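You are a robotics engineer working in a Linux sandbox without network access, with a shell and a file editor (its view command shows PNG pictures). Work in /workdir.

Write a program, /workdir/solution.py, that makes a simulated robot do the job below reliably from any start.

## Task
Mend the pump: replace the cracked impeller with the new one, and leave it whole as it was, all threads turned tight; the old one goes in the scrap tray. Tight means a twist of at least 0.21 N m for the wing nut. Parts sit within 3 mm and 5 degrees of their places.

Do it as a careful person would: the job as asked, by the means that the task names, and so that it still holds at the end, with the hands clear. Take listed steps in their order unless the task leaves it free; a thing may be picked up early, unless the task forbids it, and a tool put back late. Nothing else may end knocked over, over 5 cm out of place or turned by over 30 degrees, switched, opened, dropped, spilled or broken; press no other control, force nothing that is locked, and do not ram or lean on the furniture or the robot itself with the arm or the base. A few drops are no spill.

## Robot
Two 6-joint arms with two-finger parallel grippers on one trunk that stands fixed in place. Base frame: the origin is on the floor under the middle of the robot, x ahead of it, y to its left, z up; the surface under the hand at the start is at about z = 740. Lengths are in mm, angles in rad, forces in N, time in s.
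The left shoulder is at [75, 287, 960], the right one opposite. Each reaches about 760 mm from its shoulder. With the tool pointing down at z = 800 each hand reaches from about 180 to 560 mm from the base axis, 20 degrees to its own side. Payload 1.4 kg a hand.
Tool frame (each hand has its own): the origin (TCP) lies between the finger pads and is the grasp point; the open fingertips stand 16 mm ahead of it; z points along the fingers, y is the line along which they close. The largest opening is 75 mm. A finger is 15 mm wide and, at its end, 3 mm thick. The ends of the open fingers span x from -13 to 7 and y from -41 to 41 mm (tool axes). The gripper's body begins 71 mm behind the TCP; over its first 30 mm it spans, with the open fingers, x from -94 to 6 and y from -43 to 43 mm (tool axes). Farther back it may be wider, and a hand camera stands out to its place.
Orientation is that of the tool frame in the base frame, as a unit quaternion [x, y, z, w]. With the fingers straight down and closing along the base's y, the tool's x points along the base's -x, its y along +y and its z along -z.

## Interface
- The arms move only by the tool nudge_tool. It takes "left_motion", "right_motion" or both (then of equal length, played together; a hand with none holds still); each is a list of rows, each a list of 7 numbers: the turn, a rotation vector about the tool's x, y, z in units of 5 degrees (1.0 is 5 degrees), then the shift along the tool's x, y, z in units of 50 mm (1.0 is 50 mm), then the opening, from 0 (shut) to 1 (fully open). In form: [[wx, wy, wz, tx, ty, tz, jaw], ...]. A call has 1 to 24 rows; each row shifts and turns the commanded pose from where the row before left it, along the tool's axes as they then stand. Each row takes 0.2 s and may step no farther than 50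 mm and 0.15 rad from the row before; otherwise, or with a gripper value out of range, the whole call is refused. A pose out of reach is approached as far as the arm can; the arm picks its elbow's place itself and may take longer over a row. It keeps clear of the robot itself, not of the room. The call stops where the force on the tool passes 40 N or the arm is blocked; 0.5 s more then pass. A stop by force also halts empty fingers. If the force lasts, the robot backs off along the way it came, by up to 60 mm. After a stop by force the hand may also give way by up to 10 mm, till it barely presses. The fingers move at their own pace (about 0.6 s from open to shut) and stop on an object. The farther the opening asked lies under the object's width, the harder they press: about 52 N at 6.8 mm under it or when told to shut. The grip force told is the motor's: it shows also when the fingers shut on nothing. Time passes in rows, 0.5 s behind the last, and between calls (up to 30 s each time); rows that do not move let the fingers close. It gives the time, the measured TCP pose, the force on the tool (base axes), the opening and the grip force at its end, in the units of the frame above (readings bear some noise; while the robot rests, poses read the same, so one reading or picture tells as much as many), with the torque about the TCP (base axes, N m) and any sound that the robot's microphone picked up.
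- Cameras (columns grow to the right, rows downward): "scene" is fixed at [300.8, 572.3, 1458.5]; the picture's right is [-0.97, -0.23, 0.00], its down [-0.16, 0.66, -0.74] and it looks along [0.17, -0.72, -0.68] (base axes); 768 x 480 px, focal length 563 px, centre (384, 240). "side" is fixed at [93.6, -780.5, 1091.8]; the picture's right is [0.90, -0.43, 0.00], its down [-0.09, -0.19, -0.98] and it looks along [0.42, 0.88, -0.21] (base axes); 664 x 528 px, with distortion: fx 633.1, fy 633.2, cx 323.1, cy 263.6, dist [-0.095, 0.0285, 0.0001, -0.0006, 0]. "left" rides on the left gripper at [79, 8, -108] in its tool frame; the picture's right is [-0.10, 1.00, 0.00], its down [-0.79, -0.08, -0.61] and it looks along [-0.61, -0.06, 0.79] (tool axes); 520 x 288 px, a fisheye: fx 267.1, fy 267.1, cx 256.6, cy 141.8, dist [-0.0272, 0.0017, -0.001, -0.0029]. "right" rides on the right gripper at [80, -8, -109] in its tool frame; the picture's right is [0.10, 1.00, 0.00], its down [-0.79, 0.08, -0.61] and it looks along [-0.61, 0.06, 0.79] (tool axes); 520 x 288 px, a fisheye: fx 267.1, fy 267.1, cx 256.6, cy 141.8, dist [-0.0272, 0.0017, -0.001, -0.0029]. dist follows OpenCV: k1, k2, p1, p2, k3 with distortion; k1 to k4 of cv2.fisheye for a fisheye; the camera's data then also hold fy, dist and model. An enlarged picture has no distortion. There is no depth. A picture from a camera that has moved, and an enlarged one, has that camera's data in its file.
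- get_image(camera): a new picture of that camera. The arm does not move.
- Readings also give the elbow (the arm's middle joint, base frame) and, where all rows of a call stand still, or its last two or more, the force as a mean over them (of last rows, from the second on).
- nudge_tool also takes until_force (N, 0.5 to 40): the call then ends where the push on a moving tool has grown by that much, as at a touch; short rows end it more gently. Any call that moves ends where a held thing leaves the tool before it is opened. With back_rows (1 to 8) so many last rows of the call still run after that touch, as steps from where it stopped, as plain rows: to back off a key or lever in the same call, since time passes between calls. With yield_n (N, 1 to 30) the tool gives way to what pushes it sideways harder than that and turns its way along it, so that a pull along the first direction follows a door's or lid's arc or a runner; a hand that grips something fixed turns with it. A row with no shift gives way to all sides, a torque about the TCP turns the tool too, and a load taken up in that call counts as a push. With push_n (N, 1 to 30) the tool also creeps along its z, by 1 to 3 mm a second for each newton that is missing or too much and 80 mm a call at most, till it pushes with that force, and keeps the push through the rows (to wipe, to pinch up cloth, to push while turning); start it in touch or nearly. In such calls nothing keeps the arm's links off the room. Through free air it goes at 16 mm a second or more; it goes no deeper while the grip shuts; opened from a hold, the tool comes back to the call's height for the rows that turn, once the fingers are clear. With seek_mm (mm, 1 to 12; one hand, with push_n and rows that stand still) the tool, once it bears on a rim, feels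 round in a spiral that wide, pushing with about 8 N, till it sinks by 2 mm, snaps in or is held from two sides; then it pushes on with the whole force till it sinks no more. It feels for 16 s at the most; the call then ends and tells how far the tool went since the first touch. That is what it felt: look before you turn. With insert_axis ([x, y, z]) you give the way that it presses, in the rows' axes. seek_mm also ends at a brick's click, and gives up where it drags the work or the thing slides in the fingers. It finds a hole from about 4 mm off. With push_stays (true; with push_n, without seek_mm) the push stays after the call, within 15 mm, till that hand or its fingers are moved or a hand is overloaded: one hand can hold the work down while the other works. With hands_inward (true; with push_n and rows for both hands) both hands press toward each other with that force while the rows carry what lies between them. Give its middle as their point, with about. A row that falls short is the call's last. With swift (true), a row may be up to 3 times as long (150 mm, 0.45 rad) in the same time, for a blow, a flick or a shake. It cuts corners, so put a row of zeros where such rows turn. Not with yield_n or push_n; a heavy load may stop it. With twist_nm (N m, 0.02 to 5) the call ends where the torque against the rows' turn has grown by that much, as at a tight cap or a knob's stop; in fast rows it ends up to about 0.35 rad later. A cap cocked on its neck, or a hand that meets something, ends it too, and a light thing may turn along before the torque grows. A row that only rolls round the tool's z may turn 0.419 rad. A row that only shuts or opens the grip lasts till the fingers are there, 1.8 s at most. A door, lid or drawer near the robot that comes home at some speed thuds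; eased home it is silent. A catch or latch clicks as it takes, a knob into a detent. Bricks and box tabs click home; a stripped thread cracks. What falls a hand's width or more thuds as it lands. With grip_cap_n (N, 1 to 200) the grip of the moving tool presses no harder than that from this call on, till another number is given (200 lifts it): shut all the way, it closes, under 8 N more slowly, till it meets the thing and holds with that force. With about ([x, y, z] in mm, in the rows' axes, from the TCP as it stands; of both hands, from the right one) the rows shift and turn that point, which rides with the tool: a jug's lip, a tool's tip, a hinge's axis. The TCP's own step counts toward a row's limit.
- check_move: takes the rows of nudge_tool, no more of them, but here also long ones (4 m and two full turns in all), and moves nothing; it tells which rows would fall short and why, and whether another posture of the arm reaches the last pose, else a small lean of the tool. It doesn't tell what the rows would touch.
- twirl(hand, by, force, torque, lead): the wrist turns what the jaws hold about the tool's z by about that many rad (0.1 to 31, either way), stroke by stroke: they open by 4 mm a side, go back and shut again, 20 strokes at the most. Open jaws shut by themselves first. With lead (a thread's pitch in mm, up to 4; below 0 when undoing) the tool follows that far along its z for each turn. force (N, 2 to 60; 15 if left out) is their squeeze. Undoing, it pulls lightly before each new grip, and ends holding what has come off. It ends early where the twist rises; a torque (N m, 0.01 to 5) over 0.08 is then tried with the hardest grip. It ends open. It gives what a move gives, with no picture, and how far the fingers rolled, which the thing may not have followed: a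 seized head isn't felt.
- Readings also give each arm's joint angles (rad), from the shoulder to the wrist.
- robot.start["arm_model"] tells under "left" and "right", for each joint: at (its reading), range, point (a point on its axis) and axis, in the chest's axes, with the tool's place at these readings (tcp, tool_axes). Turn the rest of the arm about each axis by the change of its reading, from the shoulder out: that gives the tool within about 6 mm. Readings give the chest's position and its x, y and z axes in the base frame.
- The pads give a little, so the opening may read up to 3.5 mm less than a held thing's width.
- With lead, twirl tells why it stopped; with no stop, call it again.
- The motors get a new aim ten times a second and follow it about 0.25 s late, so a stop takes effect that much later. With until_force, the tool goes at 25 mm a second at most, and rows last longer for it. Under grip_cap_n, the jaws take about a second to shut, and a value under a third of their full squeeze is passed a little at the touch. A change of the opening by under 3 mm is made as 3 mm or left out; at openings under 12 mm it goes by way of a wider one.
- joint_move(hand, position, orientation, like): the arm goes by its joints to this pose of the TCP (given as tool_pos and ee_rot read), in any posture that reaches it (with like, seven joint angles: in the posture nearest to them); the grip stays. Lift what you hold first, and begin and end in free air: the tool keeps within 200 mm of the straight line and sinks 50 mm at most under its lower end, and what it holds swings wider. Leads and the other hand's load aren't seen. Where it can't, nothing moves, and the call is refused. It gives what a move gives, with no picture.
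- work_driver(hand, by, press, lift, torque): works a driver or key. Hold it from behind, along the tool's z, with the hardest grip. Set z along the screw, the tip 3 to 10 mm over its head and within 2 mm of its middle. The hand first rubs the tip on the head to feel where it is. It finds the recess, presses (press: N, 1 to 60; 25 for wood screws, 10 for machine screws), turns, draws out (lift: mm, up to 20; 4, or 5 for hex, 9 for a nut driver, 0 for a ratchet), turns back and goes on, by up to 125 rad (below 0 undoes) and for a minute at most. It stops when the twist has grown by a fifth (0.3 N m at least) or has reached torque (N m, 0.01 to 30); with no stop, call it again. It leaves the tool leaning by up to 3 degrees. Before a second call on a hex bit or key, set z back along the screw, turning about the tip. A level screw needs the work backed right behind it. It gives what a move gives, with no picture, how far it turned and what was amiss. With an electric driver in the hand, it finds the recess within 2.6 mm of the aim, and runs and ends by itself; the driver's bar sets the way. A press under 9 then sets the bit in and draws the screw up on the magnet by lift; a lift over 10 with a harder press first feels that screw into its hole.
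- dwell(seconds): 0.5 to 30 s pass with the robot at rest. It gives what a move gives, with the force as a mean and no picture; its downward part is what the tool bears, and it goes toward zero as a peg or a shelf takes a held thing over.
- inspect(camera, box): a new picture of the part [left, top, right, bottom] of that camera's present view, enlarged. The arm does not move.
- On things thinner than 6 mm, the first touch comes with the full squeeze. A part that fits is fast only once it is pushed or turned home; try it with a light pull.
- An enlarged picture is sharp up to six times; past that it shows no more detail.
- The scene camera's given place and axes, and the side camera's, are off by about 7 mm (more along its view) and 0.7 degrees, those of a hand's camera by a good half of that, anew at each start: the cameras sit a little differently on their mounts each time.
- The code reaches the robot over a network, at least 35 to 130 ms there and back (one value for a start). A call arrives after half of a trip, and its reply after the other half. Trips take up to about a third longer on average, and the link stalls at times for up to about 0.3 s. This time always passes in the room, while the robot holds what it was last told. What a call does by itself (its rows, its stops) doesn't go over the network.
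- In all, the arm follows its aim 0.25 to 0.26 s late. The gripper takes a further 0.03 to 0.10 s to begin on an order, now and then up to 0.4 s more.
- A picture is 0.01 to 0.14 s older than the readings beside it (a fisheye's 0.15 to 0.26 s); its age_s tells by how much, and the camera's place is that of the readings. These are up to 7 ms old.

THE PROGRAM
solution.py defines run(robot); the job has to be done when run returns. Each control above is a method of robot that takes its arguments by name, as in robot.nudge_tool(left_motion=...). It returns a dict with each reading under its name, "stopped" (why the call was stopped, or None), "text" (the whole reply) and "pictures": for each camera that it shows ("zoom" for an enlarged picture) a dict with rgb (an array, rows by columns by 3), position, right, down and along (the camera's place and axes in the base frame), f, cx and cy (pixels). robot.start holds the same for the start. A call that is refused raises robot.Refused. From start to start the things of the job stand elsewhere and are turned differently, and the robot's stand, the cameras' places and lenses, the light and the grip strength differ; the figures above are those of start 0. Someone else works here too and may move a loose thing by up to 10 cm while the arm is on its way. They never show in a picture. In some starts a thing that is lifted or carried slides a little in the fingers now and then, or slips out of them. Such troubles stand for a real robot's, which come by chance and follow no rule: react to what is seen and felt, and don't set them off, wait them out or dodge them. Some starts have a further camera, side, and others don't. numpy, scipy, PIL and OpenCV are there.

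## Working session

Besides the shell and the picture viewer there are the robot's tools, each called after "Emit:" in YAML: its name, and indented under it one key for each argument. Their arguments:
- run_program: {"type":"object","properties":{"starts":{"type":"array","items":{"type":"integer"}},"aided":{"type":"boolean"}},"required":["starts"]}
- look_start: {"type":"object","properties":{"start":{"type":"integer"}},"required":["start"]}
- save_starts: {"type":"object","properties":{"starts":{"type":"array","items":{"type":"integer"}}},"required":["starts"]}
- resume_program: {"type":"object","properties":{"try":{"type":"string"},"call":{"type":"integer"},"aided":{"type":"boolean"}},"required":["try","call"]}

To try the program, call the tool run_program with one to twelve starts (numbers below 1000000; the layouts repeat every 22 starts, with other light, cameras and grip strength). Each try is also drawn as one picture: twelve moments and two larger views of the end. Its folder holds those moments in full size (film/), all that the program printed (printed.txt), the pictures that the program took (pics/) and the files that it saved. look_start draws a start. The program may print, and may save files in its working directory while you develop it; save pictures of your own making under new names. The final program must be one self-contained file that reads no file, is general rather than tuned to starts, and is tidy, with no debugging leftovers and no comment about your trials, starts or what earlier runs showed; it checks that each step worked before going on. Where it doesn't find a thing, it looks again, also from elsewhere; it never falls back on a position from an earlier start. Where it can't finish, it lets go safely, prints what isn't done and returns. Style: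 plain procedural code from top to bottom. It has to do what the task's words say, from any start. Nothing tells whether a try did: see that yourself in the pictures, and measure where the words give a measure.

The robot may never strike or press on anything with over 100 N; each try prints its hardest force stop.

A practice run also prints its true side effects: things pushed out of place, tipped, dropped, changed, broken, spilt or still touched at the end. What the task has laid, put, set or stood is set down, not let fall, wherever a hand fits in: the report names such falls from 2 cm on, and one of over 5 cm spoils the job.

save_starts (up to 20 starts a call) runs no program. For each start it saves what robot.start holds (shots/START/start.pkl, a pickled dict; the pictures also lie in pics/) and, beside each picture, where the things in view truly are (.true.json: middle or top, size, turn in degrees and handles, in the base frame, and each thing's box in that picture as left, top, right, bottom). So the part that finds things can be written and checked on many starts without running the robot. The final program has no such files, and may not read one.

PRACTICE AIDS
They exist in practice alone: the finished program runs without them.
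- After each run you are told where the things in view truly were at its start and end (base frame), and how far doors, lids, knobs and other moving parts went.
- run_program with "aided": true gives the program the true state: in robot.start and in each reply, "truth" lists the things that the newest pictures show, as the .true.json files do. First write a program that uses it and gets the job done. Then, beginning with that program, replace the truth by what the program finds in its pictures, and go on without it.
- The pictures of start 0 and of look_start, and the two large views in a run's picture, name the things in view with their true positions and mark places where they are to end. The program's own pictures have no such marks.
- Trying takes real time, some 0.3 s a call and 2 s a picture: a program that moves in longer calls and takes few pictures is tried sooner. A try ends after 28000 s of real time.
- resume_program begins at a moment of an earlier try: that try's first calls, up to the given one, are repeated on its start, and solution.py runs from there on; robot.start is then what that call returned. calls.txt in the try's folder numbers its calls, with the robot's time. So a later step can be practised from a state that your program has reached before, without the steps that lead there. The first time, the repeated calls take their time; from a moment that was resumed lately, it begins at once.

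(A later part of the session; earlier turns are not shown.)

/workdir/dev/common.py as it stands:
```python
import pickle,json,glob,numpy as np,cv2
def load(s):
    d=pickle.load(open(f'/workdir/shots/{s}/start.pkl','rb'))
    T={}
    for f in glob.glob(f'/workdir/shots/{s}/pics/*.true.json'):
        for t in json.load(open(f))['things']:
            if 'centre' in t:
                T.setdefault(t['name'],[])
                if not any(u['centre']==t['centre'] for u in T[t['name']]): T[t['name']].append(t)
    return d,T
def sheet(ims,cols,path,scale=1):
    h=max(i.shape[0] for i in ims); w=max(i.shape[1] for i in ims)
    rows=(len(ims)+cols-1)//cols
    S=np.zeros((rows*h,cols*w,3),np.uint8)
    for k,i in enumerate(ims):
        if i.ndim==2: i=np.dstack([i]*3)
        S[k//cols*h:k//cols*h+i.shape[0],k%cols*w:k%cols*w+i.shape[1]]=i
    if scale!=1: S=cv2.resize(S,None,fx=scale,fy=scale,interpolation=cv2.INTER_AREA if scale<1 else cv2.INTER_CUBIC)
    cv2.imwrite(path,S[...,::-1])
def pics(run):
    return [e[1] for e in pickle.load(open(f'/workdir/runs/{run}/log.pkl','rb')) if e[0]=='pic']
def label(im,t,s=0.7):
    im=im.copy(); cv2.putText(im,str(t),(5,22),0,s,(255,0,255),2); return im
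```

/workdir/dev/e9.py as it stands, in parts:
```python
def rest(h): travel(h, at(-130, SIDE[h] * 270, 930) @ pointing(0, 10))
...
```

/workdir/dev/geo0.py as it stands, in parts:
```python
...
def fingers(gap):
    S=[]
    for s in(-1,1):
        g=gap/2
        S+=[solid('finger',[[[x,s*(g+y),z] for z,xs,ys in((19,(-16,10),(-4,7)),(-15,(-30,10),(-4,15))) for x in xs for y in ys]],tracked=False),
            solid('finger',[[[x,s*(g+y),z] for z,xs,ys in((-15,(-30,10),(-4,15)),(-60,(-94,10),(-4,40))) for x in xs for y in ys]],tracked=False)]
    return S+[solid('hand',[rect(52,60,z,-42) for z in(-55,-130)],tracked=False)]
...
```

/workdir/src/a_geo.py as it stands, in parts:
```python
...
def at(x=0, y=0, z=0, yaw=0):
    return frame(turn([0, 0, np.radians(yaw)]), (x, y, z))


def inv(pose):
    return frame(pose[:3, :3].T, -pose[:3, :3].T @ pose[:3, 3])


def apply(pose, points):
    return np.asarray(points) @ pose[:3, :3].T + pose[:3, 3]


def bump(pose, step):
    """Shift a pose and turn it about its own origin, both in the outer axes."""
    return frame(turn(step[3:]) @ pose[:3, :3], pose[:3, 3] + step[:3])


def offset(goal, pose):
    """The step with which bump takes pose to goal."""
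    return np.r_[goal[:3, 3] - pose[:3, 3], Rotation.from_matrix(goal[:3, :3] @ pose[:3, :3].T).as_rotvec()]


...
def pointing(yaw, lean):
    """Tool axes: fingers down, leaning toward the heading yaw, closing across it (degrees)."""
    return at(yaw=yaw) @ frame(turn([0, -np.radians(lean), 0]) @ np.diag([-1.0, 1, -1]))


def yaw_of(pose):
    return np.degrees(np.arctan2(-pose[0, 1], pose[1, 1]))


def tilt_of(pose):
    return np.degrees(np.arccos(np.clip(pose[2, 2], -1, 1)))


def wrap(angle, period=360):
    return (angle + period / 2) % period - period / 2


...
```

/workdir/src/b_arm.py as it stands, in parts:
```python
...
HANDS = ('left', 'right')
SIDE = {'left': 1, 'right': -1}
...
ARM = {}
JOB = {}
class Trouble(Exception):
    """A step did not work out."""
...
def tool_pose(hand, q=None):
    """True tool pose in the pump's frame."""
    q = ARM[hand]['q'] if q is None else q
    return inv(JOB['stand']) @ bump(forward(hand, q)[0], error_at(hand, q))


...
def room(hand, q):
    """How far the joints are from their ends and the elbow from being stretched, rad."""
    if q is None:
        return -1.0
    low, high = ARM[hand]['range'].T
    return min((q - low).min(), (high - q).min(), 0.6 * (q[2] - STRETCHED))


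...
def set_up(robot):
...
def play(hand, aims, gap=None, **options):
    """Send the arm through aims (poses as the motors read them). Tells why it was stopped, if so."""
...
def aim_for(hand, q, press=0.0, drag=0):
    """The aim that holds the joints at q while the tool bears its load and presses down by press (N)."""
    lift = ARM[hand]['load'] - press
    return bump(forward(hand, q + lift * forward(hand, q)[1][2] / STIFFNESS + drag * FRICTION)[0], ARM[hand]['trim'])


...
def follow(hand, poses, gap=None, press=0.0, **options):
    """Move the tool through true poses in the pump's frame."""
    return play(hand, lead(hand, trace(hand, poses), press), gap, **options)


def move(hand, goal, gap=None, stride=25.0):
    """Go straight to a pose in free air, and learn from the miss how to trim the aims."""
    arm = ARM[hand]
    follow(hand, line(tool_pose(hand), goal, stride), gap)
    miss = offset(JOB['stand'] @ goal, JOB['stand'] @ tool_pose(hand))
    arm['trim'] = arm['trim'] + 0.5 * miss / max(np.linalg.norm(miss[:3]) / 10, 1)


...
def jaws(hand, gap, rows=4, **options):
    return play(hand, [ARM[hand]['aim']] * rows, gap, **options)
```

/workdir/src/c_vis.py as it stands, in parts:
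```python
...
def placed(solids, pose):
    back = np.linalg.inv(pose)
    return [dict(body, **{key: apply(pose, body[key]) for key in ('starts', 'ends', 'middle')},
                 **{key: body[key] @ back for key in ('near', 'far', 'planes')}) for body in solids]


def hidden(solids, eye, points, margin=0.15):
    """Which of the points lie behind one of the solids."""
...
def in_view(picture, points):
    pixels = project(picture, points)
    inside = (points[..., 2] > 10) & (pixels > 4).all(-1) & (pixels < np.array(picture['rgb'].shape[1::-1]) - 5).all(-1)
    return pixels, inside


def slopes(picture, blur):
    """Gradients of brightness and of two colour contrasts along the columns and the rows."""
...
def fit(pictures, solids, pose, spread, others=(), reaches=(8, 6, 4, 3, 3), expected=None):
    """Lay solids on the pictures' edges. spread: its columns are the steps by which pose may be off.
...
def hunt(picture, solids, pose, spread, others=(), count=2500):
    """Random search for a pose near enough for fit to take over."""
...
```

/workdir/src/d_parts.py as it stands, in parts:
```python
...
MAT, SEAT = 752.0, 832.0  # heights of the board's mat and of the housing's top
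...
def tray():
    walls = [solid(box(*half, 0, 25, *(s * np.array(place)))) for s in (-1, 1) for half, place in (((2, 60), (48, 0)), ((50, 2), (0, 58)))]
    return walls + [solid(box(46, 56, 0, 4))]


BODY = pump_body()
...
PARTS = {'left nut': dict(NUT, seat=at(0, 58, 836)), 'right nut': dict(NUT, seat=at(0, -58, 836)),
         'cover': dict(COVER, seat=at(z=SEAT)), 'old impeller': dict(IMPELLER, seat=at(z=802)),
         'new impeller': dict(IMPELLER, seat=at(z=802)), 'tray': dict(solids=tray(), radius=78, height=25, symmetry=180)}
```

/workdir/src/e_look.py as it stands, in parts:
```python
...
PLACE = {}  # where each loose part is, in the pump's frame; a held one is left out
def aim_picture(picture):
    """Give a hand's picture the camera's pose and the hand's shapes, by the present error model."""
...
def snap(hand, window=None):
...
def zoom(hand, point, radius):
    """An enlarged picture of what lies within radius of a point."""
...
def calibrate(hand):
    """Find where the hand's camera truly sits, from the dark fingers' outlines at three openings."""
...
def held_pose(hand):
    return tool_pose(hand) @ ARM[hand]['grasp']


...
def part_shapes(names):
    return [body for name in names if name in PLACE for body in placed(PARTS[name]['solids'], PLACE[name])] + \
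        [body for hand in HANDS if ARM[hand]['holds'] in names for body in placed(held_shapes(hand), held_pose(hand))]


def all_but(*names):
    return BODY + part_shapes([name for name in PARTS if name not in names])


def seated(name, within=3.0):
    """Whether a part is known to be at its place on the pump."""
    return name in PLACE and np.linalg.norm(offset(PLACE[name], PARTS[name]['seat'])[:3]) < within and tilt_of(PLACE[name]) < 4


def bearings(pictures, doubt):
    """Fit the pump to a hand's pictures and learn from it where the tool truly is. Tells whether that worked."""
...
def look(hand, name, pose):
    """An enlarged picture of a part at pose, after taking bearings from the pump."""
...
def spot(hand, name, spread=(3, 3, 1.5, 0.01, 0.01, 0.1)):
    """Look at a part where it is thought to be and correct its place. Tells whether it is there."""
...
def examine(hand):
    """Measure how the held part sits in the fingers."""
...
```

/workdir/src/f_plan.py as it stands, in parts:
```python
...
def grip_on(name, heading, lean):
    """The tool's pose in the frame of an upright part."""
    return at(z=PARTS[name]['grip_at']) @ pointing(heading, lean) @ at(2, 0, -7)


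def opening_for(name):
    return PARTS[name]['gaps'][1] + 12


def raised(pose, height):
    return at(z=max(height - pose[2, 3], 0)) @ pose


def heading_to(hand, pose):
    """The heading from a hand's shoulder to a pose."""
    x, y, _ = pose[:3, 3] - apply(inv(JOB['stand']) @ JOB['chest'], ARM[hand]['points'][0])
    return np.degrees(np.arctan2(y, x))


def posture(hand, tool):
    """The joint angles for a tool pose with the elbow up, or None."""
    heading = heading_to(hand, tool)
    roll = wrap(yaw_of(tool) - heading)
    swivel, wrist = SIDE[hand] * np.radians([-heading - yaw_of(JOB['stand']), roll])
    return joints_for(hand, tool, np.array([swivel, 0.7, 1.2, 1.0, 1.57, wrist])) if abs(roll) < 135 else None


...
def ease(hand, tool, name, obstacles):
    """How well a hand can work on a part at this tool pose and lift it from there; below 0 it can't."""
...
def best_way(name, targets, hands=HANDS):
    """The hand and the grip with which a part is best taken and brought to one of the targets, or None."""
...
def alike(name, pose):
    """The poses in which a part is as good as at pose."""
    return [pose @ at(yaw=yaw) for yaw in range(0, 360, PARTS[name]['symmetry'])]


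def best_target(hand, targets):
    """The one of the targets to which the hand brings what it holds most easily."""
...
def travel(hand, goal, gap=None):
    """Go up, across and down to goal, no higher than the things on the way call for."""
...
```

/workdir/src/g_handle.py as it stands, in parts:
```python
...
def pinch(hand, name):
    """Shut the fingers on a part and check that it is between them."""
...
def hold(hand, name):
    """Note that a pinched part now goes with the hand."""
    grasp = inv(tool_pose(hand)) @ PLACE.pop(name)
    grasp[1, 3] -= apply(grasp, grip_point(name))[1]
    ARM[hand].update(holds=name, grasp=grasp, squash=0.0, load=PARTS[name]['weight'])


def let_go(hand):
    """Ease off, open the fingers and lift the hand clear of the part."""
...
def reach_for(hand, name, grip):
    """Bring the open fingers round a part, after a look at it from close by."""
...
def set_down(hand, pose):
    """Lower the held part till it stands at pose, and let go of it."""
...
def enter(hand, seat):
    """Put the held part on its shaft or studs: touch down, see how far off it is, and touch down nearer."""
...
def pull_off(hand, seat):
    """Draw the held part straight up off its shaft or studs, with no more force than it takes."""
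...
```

View /workdir/v/a.png

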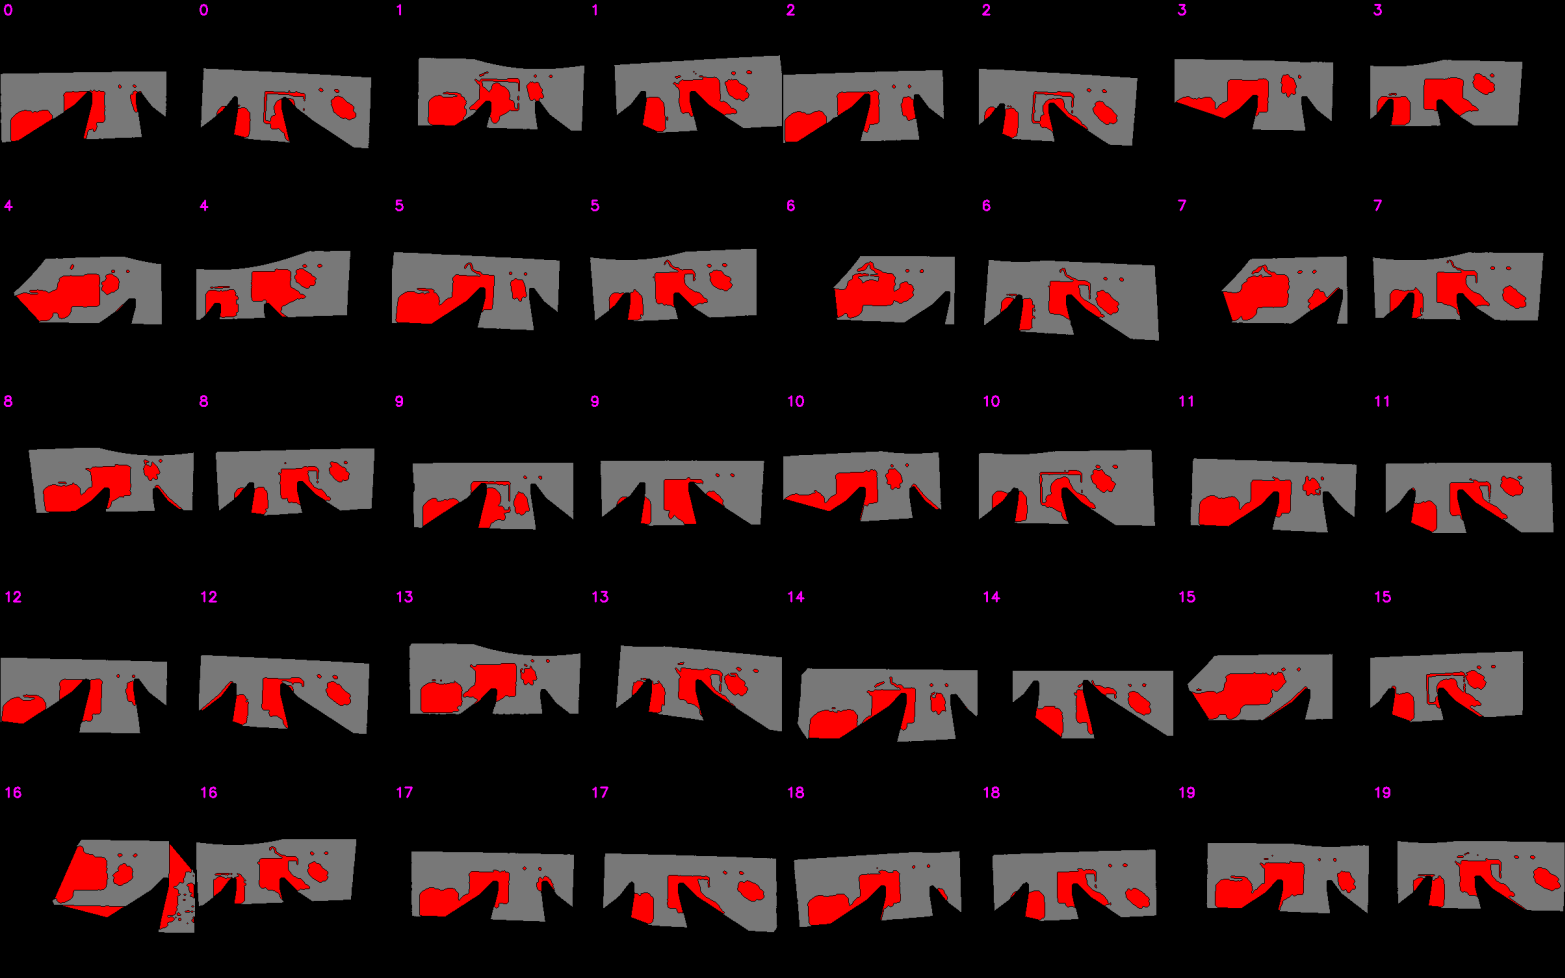

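```bash
cd /workdir && cat > src/h_find.py <<'E'


# ---------------------------------------------------------------- finding

CELL = 3.0
GRID = np.mgrid[-450:451:CELL, -450:451:CELL].transpose(1, 2, 0)
AROUND = ((0, 0), (-110, 0), (110, 0), (0, 210), (0, -210), (-110, 210), (-110, -210), (110, 210), (110, -210))


def plan_view(picture, others):
    """Cell by cell, where a picture shows the bare mat, and where it shows something unknown on it."""
    points = np.dstack([GRID, np.full(GRID.shape[:2], MAT)])
    eye = picture['pose'][:3, 3]
    pixels, shown = in_view(picture, apply(inv(picture['pose']), points))
    shown &= np.linalg.norm(points - eye, axis=2) < 2.2 * (eye[2] - MAT)
    shown[shown] = ~hidden([*others, *picture['hand']], eye, points[shown])
    red, _, blue = np.log(cv2.GaussianBlur(picture['rgb'].astype(np.float32), (0, 0), 1.5) + 10).transpose(2, 0, 1)
    strength = np.sqrt(sum((layer ** 2).sum(2) for layer in slopes(picture, 1.0)))
    warmth, edges = (cv2.remap(layer, pixels.astype(np.float32), None, cv2.INTER_LINEAR) for layer in (red - blue, strength))
    plain = ndimage.binary_erosion(shown & (edges < 0.3) & (abs(warmth) < 0.6))
    patches, _ = ndimage.label(plain)
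    bare = plain & (patches == np.bincount(patches[plain], minlength=1).argmax())
    board = np.zeros(bare.shape, np.uint8)
    if bare.any():
        cv2.fillConvexPoly(board, cv2.convexHull(cv2.findNonZero(bare.astype(np.uint8))), 1)
    return bare, ndimage.binary_erosion(shown & (board > 0), iterations=2) & ~ndimage.binary_dilation(bare)


def islands(picture, part, others):
    """The places where a picture shows something about as large as a part on the mat, the clearest first."""
    unknown = plan_view(picture, others)[1].astype(np.float32)
    inner, outer = (cv2.GaussianBlur(unknown, (0, 0), width * part['radius'] / CELL) for width in (0.5, 1.2))
    excess = inner - 0.8 * outer
    peaks = (excess == cv2.dilate(excess, np.ones((9, 9)))) & (excess > 0.1)
    eye = picture['pose'][:3, 3]
    return (GRID[peaks] + (eye[:2] - GRID[peaks]) * 0.35 * part['height'] / (eye[2] - MAT))[np.argsort(-excess[peaks])][:4]


def recognise(picture, part, poses, slack, others, doubt=1):
    """The best fit of a part within about slack of one of the poses, however turned, and the share of its edges found."""
    rough, fine = np.diag([slack, slack, 2, 0.01, 0.01, 0.17]), np.diag([3, 3, 1, 0.005, 0.005, 0.05]) * doubt
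    starts = [hunt(picture, part['solids'], bump(pose, np.radians([0, 0, 0, 0, 0, yaw])), rough, others)
              for pose in poses for yaw in range(0, part['symmetry'], 30)]
    return max((fit([picture], part['solids'], start, fine, others, (6, 4, 3, 3))[:2] for start in starts), key=lambda found: found[1])


def lookout(hand, place):
    """A picture from where the hand's camera sees a place on the mat well clear of the fingers."""
    ahead = at(*shoulder(hand), 965, heading_to(hand, at(*place)))
    distance = np.linalg.norm(place - shoulder(hand))
    out = np.clip(distance - 110, 230, 410)
    make_way(hand)
    travel(hand, ahead @ at(out) @ pointing(0, np.clip(np.degrees(np.arctan2(distance - out + 100, 300)) - 19, -10, 30)), 75)
    return snap(hand)


def anchor(pose):
    """Move the pump's frame to where the pump was seen."""
    shift = at(*pose[:2, 3], 0, wrap(yaw_of(pose), 180))
    JOB['stand'] = JOB['stand'] @ shift
    JOB['bare'] = np.zeros(GRID.shape[:2], bool)
    for name in PLACE:
        if not on_pump(name):
            PLACE[name] = inv(shift) @ PLACE[name]


def find_pump(hand):
    """Look for the pump till the hand has its bearings from it."""
    pump = dict(solids=placed(BODY + part_shapes(['cover'] * seated('cover')), at(z=-MAT)), radius=95, height=100, symmetry=180)
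    for place in AROUND:
        picture = lookout(hand, np.array(place))
        fits = [recognise(picture, pump, [at(*island, MAT)], 26, [], 6) for island in [(0, 0), *islands(picture, pump, [])]]
        pose, share = max(fits, key=lambda found: found[1])
        if share > 0.38:
            if 'bare' not in JOB or ARM[hand]['sightings'] and np.linalg.norm(offset(pose, at(z=MAT))[[0, 1, 5]] * [1, 1, 100]) > 8:
                before = JOB['stand']
                anchor(pose)
                pose = inv(JOB['stand']) @ before @ pose
            pose = at(*pose[:3, 3]) @ at(yaw=wrap(yaw_of(pose), 180))
            if bearings([aim_picture(picture), zoom(hand, apply(pose, [0, 0, 55]), 110)], 8, pose @ at(z=-MAT)):
                return
    raise Trouble('the pump is nowhere to be seen')


def scan(hand, place, names):
    """Look over the mat round a place: note where it is bare, and where those of the named parts are that are missing."""
    picture = lookout(hand, place)
    bearings([picture], 4)
    for name in names:
        part = PARTS[name]
        for island in [] if name in PLACE else islands(picture, part, all_but(name)):
            close = zoom(hand, [*island, MAT + part['height'] / 2], 1.4 * part['radius'] + 20)
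            pose, share = recognise(close, part, [at(*island, MAT)], 0.25 * part['radius'] + 2, all_but(name))
            if share > SURE:
                PLACE[name] = pose
                break
    JOB['bare'] |= plan_view(picture, all_but())[0]


def find_on_pump(hand, name):
    """Tells whether a part is on its shaft or studs, and notes how it sits there."""
    part = PARTS[name]
    poses = [at(z=rise) @ part['seat'] for rise in part['stops']]
    pose, share = recognise(look(hand, name, poses[len(poses) // 2]), part, poses, 1.5, all_but(name))
    if share > SURE:
        PLACE[name] = pose
    return share > SURE


def find(name):
    """Look for a part from ever more places round where it was last seen."""
    last = PLACE.pop(name, np.eye(4))[:2, 3]
    for step in AROUND:
        hand = min(HANDS, key=lambda one: np.linalg.norm(last + step - shoulder(one)))
        scan(hand, np.clip(last + step, (-130, -330), (130, 330)), [name])
        if name in PLACE or name != 'tray' and not any(step) and np.hypot(*last) < 100 and find_on_pump(hand, name):
            return
    raise Trouble('the %s is nowhere to be seen' % name)


def survey():
    """Take bearings with both hands, map the mat and find the new impeller and the tray."""
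    for hand in HANDS:
        find_pump(hand)
        own_side = JOB['stand'][:2, :2].T @ [0, SIDE[hand] * 200]
        for place in (np.zeros(2), own_side):
            scan(hand, place, ['tray', 'new impeller'])
    for name in ('tray', 'new impeller'):
        if name not in PLACE:
            find(name)
E
cat > src/i_job.py <<'E'


# ---------------------------------------------------------------- moving parts about


def parking(hand, helper=None):
    """A pose on the bare mat for the held part, within easy reach of the hand and of the helper, if any."""
    name, grip = ARM[hand]['holds'], inv(ARM[hand]['grasp'])
    radius, obstacles = PARTS[name]['radius'], all_but(name)
    places, margins = GRID[::5, ::5], ndimage.distance_transform_edt(JOB['bare'])[::5, ::5] * CELL - radius
    for other, pose in PLACE.items():
        margins = np.minimum(margins, np.linalg.norm(places - pose[:2, 3], axis=2) - PARTS[other]['radius'] - radius - 20)
    costs = np.linalg.norm(places - held_pose(hand)[:2, 3], axis=2) + 0.5 * np.linalg.norm(places - shoulder(hand), axis=2) - 6 * np.minimum(margins, 15)
    places = places[margins > -4][np.argsort(costs[margins > -4])]
    for wanted in (0.15, 0.06, 0.0):
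        for place in places:
            pose = at(*place, MAT, heading_to(hand, at(*place)) - yaw_of(grip))
            tools = [(hand, pose @ grip)] + [(helper, at(*place, MAT) @ grip_on(name, heading_to(helper, pose), 20)) for _ in range(bool(helper))]
            if all(ease(one, tool, name, obstacles) > wanted for one, tool in tools):
                return pose
    raise Trouble('there is no free place for the %s' % name)


def park(hand, helper=None):
    """Set the held part down on the mat."""
    name, pose = ARM[hand]['holds'], parking(hand, helper)
    travel(hand, at(z=30) @ pose @ inv(ARM[hand]['grasp']))
    examine(hand)
    set_down(hand, pose)
    if not spot(hand, name):
        raise Trouble('the %s does not stand where it was put' % name)


def fetch(name, targets):
    """Pick up a part so that it can be brought to one of the targets; where no hand can do both, pass it on by way of the mat."""
    for _ in range(3):
        way = best_way(name, targets)
        hand, grip = way or best_way(name, [PLACE[name]]) or (None, None)
        if hand is None:
            break
        reach_for(hand, name, grip)
        engaged = on_pump(name)
        pinch(hand, name)
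        hold(hand, name)
        if engaged and not pull_off(hand):
            raise Trouble('the %s does not come off' % name)
        if way:
            return hand
        park(hand, max(HANDS, key=lambda one: max(ease(one, target @ grip_on(name, heading_to(one, target) - yaw_of(target), 20), name, []) for target in targets)))
    raise Trouble('the %s is out of reach' % name)


# ---------------------------------------------------------------- the wing nuts

PITCH = 1.0
TWIST = 0.35  # N m as the motors read it: well over what is asked, whatever their friction adds
ON_STUD = (0.7, 0.7, 1.5, 0.01, 0.01, 0.08)


def stroke_plan(name):
    """The hand, the grip and the middle of the half turn with which a nut on its stud is worked best."""
    seat, plans = PARTS[name]['seat'], []
    for hand in HANDS:
        heading = heading_to(hand, seat)
        for lean in (15, 8, 0):
            grip = grip_on(name, 0, lean)
            rooms = [min(room(hand, posture(hand, seat @ at(z=5, yaw=heading + yaw) @ grip)), 0.25) for yaw in range(-125, 126, 10)]
            plans += [(min(rooms[i:i + 20]) - 0.002 * (15 - lean) - 0.0003 * abs(i - 3) - 0.0001 * np.linalg.norm(seat[:2, 3] - shoulder(hand)),
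                       hand, grip, heading + 10 * (i - 3)) for i in range(7)]
    return max(plans, key=lambda plan: plan[0])[1:]


def at_nut(name, grip, yaw):
    """The tool's pose on a nut at its present height, turned to yaw."""
    return raised(PARTS[name]['seat'], PLACE[name][2, 3]) @ at(yaw=yaw) @ grip


def come_to_nut(name):
    """Bring the open fingers round a nut on its stud. Gives the stroke plan."""
    hand, grip, middle = stroke_plan(name)
    make_way(hand)
    travel(hand, at(z=45) @ at_nut(name, grip, middle), opening_for(name))
    last = PLACE.pop(name)
    if not find_on_pump(hand, name):
        PLACE[name] = last
        raise Trouble('the %s is not on its stud' % name)
    for height in (22, 8, 0):
        move(hand, at(z=height) @ at_nut(name, grip, middle), stride=8)
    return hand, grip, middle


def turn_to(hand, name, grip, yaw, middle, press=0.0):
    """Turn the tool round a nut's stud, briskly if it has far to go."""
    start = middle + wrap(yaw_of(tool_pose(hand)) - middle)
    count = int(max(np.ceil(abs(yaw - start) / 23), 2))
    follow(hand, [at_nut(name, grip, angle) for angle in np.linspace(start, yaw, count + 1)[1:]], press=press, swift=count > 2)


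def regrip(hand, name, grip, middle, way, behind=0):
    """Take a nut by its wing tips at the start of a stroke (way 1 undoes it, -1 does it up). Gives the tool's yaw."""
    jaws(hand, opening_for(name), 1)
    for again in range(3):
        yaw = middle - way * 10 + wrap(yaw_of(PLACE[name]) - middle + way * 10, 180) - way * behind
        if again and abs(wrap(yaw - yaw_of(tool_pose(hand)))) < 2:
            break
        turn_to(hand, name, grip, yaw, middle)
        if not spot(hand, name, ON_STUD) and not find_on_pump(hand, name):
            raise Trouble('the %s is not on its stud' % name)
    for _ in range(3):
        if np.linalg.norm(offset(at_nut(name, grip, yaw), tool_pose(hand))[:3]) > 2.5:
            move(hand, at_nut(name, grip, yaw), stride=4)
    pinch(hand, name)
    return yaw


def stroke(hand, name, grip, middle, yaw, end, press=0.0):
    """Turn the pinched nut from yaw to end."""
    PLACE[name] = bump(PLACE[name], np.r_[0, 0, PITCH * (end - yaw) / 360, 0, 0, np.radians(end - yaw)])
    turn_to(hand, name, grip, end, middle, press)


def unscrew(name):
    """Undo a nut and lift it off. Gives the hand that holds it."""
    hand, grip, middle = come_to_nut(name)
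    free_at = PARTS[name]['seat'][2, 3] + PARTS[name]['rests_at']
    for count in range(24):
        yaw = regrip(hand, name, grip, middle, 1, 0 if count else 6)
        if not count:
            stroke(hand, name, grip, middle, yaw, yaw + 10)
            yaw += 10
        stroke(hand, name, grip, middle, yaw, middle + 90)
        if PLACE[name][2, 3] > free_at - 0.3 or count > 14:
            pinch(hand, name)
            hold(hand, name)
            before = held_pose(hand)
            if pull_off(hand):
                return hand
            ARM[hand]['holds'], PLACE[name] = None, before
    raise Trouble('the %s does not come off' % name)


def tighten(hand, name, grip, middle, yaw):
    """Turn the pinched nut on in small steps, feeling the twist. Tells whether it is tight before the stroke ends."""
    arm = ARM[hand]
    gap, twists = arm['gap'], [0.0, 0.0]
    while yaw > middle - 92 and abs(arm['gap'] - gap) < 1.3 and twists[-1] > max(twists) - 0.15:
        end = max(yaw - (12 if max(twists[-2:]) < 0.12 else 3), middle - 92)
        stroke(hand, name, grip, middle, yaw, end)
        twists.append(arm['torque'][2] + np.cross(tool_pose(hand)[:3, 3] - PLACE[name][:3, 3], arm['force'])[2] / 1000)
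        yaw = end
        if np.mean(twists[-2:]) > TWIST:
            break
    play(hand, [aim_for(hand, arm['q'])] * 2)
    return np.mean(twists[-2:]) > TWIST


def do_up(name):
    """Run a nut down its stud and turn it tight."""
    hand, grip, middle = come_to_nut(name)
    seat, tight = PARTS[name]['seat'][2, 3], False
    for _ in range(28):
        near = PLACE[name][2, 3] < seat + 1.6
        yaw = regrip(hand, name, grip, middle, -1, 7 if near else 0)
        if near or PLACE[name][2, 3] < seat + 1.1:
            tight = tighten(hand, name, grip, middle, yaw)
        else:
            stroke(hand, name, grip, middle, yaw, middle - 90, 3 if PLACE[name][2, 3] > seat + PARTS[name]['rests_at'] - 0.8 else 0)
        if tight:
            break
    jaws(hand, opening_for(name), 1)
    move(hand, at(z=25) @ tool_pose(hand), stride=12)
    if not (tight and find_on_pump(hand, name) and seated(name, 2)):
        raise Trouble('the %s is not tight on the cover' % name)


# ---------------------------------------------------------------- the job


def take_off(name):
    """Take a nut or the cover off the pump and stand it on the mat."""
    if on_pump(name):
        park(unscrew(name) if name in NUTS else fetch(name, [PLACE[name]]))


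def in_tray(name):
    x, y, z = apply(inv(PLACE['tray']), PLACE[name][:3, 3])
    return abs(x) < 40 and abs(y) < 50 and z < 40


def scrap(name):
    """Stand a part in the tray."""
    if not in_tray(name):
        hand = fetch(name, [PLACE['tray'] @ at(z=4, yaw=yaw) for yaw in range(0, 360, 30)])
        target = best_target(hand, [PLACE['tray'] @ at(z=4, yaw=yaw) for yaw in range(0, 360, 30)])
        turned = inv(PLACE['tray']) @ target
        travel(hand, at(z=60) @ target @ inv(ARM[hand]['grasp']))
        if not spot(hand, 'tray'):
            raise Trouble('the tray is not where it was')
        examine(hand)
        set_down(hand, PLACE['tray'] @ turned)
        if not (spot(hand, name) and spot(hand, 'tray') and in_tray(name)):
            raise Trouble('the %s is not in the tray' % name)


def is_on(name):
    """Whether a part is as far down on its shaft or studs as it goes without being turned."""
    return on_pump(name) and PLACE[name][2, 3] < PARTS[name]['seat'][2, 3] + PARTS[name]['rests_at'] + 1.8 and tilt_of(PLACE[name]) < 6


def put_on(name):
    """Put a part on its shaft or studs."""
    if not is_on(name):
        seat = PARTS[name]['seat']
        seats = [seat @ at(yaw=yaw) for yaw in range(0, 360, 20)] if name in NUTS else alike(name, seat)
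        hand = fetch(name, seats)
        seat = best_target(hand, seats)
        enter(hand, seat)
        let_go(hand)
        PLACE[name] = at(z=PARTS[name]['rests_at']) @ seat
        if not (spot(hand, name, (1, 1, 3, 0.02, 0.02, 0.05)) and is_on(name)):
            raise Trouble('the %s has not gone home' % name)


def screw_on(name):
    put_on(name)
    do_up(name)


def free_hands():
    """Set down or leave in place whatever is held, and take the open hands up."""
    for hand in HANDS:
        arm = ARM[hand]
        if arm['holds'] and not over_seat(arm['holds'], held_pose(hand), -4):
            try:
                park(hand)
            except Trouble as trouble:
                print(trouble)
        if arm['holds']:
            let_go(hand)
        elif tool_pose(hand)[2, 3] < 900:
            play(hand, [aim_for(hand, arm['q'])] * 2)
            jaws(hand, max(arm['gap'], 45), 1)
            move(hand, at(z=40) @ tool_pose(hand), stride=12)


def attempt(step, name):
    """Do a step; after a mishap, free the hands, see how things stand and try again."""
    for _ in range(5):
        try:
            return step(name)
        except Trouble as trouble:
            print('%s; trying again' % trouble)
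        free_hands()
        survey()
        for sought in ['tray'] * (step is scrap) + [name]:
            find(sought)
    return step(name)


STEPS = [(take_off, 'left nut', 'take off the left nut'), (take_off, 'right nut', 'take off the right nut'),
         (take_off, 'cover', 'lift off the cover'), (scrap, 'old impeller', 'put the old impeller in the tray'),
         (put_on, 'new impeller', 'fit the new impeller'), (put_on, 'cover', 'put the cover back'),
         (screw_on, 'left nut', 'tighten the left nut'), (screw_on, 'right nut', 'tighten the right nut')]


def run(robot):
    set_up(robot)
    PLACE.clear()
    PLACE.update({name: PARTS[name]['seat'] for name in (*NUTS, 'cover', 'old impeller')})
    done = 0
    try:
        for hand in HANDS:
            calibrate(hand)
        survey()
        for step, name, _ in STEPS:
            attempt(step, name)
            done += 1
    except (Trouble, robot.Refused) as trouble:
        print('Stopped: %s. Not done: %s.' % (trouble, ', '.join(words for _, _, words in STEPS[done:])))
    try:
        free_hands()
        for hand in HANDS:
            rest(hand)
    except (Trouble, robot.Refused) as trouble:
        print('The hands could not be taken back: %s.' % trouble)
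E
cat dev/e4.py | cut -c1-200; python3 - <<'E'
import sys; sys.path.insert(0,'dev')
from common import *
for s in range(26):
    d,T=load(s); print(s, d['left_tool_pos'], d['right_tool_pos'], d['chest position'], T['pump body'][0]['centre'], [list(map(lambda x: round(x,2),r)) for r in d['arm_model']['left']['range']] if s==0 else '')
E
```

```text
def run(robot):
    robot = begin(robot)
    h = 'right'
    move(h, at(-90, -110, 920) @ pointing(35, 15)); view(h, 'far', 8)
    N = np.array([0, -58, 846.])
    for i, (yaw, lean, back) in enumerate([(0, 20, 50), (0, 20, 30), (30, 20, 30), (60, 20, 30), (90, 20, 30), (90, 45, 30), (45, 45, 30), (0, 45, 40), (-30, 30, 30), (90, 10, 25)]):
        T = at(*N) @ pointing(yaw, lean) @ at(z=-back)
        say('room', room(h, joints_for(h, T)))
        try: move(h, T)
        except Trouble as e: say(e); continue
        say('err', deg(offset(T, tool_pose(h))))
        view(h, f'n{i}_', 2, N, 25)
    move(h, at(-90, -110, 920) @ pointing(35, 15))
    checkpoint('a')
0 [259.3, 92.5, 1013.5] [284.8, -173.9, 1013.1] [-0.1, -0.0, 959.8] [455.0, -50.0, 801.0] [[-2.58, 3.02], [-1.54, 2.06], [0.0, 0.0], [0.03, 3.05], [-1.54, 1.54], [0.03, 3.11], [-2.06, 2.06]]
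1 [305.4, 130.5, 1014.1] [255.1, -96.7, 1014.0] [0.0, -0.0, 960.1] [405.0, 50.0, 801.0] 
2 [267.0, 67.8, 1013.4] [310.4, -243.3, 1012.9] [-0.0, -0.1, 959.9] [455.0, -100.0, 801.0] 
3 [270.8, 53.4, 1013.6] [294.7, -261.5, 1012.9] [0.0, 0.1, 960.0] [405.0, -100.0, 801.0] 
4 [307.7, 297.0, 1012.5] [330.5, -255.1, 1012.9] [-0.1, 0.1, 959.8] [405.0, -100.0, 801.0] 
5 [256.3, 99.6, 1012.6] [284.7, -173.0, 1012.7] [-0.1, -0.0, 960.0] [405.0, -50.0, 801.0] 
6 [282.4, 431.9, 1010.5] [290.8, -165.8, 1012.8] [-0.0, -0.2, 959.9] [405.0, -50.0, 801.0] 
7 [276.2, 438.6, 1010.6] [287.9, -166.1, 1012.3] [0.1, 0.0, 960.0] [405.0, -50.0, 801.0] 
8 [285.6, 170.4, 1013.0] [257.0, -90.7, 1013.7] [0.1, -0.0, 960.0] [405.0, 50.0, 801.0] 
9 [254.7, 104.9, 1013.2] [253.8, -101.6, 1013.5] [-0.1, -0.1, 960.1] [455.0, 0.0, 801.0] 
10 [271.2, 49.4, 1013.7] [278.5, -185.0, 1013.1] [0.0, 0.0, 960.1] [405.0, -100.0, 801.0] 
11 [297.4, 152.2, 1013.4] [290.0, -164.6, 1013.6] [-0.1, 0.0, 959.9] [455.0, 0.0, 801.0] 
12 [258.2, 85.9, 1014.0] [280.3, -181.3, 1013.1] [-0.0, 0.1, 959.9] [455.0, -50.0, 801.0] 
13 [301.6, 149.5, 1013.4] [263.3, -72.8, 1014.0] [-0.1, -0.2, 960.0] [405.0, 50.0, 801.0] 
14 [322.4, 234.0, 1013.1] [261.4, -86.1, 1013.1] [0.1, -0.0, 960.1] [505.0, 100.0, 801.0] 
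15 [306.0, 297.5, 1012.5] [300.4, -255.9, 1013.1] [-0.0, 0.2, 960.0] [455.0, -100.0, 801.0] 
16 [280.1, 434.1, 1010.8] [279.0, -180.9, 1012.9] [0.1, 0.1, 960.1] [405.0, -50.0, 801.0] 
17 [291.1, 162.0, 1013.8] [296.7, -151.5, 1013.6] [0.0, 0.0, 960.0] [455.0, 0.0, 801.0] 
18 [308.1, 137.6, 1013.1] [302.5, -139.5, 1013.8] [-0.3, -0.0, 960.1] [455.0, 0.0, 801.0] 
19 [284.4, 173.0, 1013.4] [263.2, -82.2, 1012.7] [0.0, 0.1, 960.0] [405.0, 50.0, 801.0] 
20 [264.4, 459.7, 1010.9] [306.0, -132.9, 1014.2] [0.0, 0.0, 960.0] [455.0, 0.0, 801.0] 
21 [271.2, 31.2, 1014.8] [287.9, -168.3, 1013.4] [-0.2, -0.1, 960.0] [455.0, -100.0, 801.0] 
22 [255.9, 92.7, 1013.8] [286.7, -170.5, 1013.1] [0.0, 0.1, 960.0] [455.0, -50.0, 801.0] 
23 [305.9, 138.8, 1013.5] [266.5, -56.9, 1014.5] [-0.2, -0.0, 959.9] [405.0, 50.0, 801.0] 
24 [271.7, 42.9, 1014.0] [280.5, -181.5, 1013.0] [0.0, 0.0, 960.1] [455.0, -100.0, 801.0] 
25 [272.6, 35.5, 1014.1] [280.2, -180.6, 1012.7] [0.1, 0.0, 960.1] [405.0, -100.0, 801.0] 
```

```bash
cd /workdir && grep -n "joint_move" dev/*.py | cut -c1-330; grep -h -A3 "joint_move" runs/0[12]*/log.txt | cut -c1-300 | head; grep -h "stopped\|Stopped" runs/*/log.txt | cut -c1-260 | head; grep -n "def begin" -A14 dev/x_base.py dev/harness.py | cut -c1-200
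```

```text
dev/e3.py:15:        T=forward(m,qb+k*.1)[0];r=robot.joint_move(hand=h,position=T[:3,3].tolist(),orientation=Rot.from_matrix(T[:3,:3]).as_quat().tolist());A['q']=qb+k*.1;rep(r)
#394|139s joint_move aim-read [ 2.28 -1.75 -0.59  0.23 -0.28 -0.09] 586.8
#396|140s bearings True 2.5 0.72 [-0.57 -0.23 -0.94  0.11 -0.05 -0.26]
#396|141s spot new impeller False 1 0.11 [ -1.3   0.3 834.4] yaw -0.6 tilt 3.1 [-0.15 -0.2  -0.4   0.23 -0.16 -0.27]
#396|141s [('new impeller', [458.0, -51.0, 881.0], -91.0, 21, [847.0, 914.0])]
36.0 cmd [0. 0. 0. 0. 0. 0.] q [   4.3   80.5   25.7 -104.3    9.8    5.3] lag [ -4.3 -80.5 -25.7 104.3  -9.8  -5.3] [-1.8, -0.4, -0.3] [-0.02, 0.02, 0.01] stopped in row 9 (right hand): the force on the tool changed by as much as was asked; the commanded pose
[380.5, -199.6, 771.2] ["stopped in row 9 (right hand): the force on the tool changed by as much as was asked; the commanded pose now lies on the row's line, as far along as the tool got"]
46.3 cmd [0. 0. 0. 0. 0. 0.] q [   1.3   76.5   35.7 -118.3   -4.2    0.3] lag [ -1.3 -76.5 -35.7 118.3   4.2  -0.3] [3.4, 0.6, -0.8] [0.01, 0.06, 0.02] stopped in row 10 (right hand): the force on the tool changed by as much as was asked; the commanded pose n
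[380.4, -199.0, 770.8] ["stopped in row 10 (right hand): the force on the tool changed by as much as was asked; the commanded pose now lies on the row's line, as far along as the tool got"]
```

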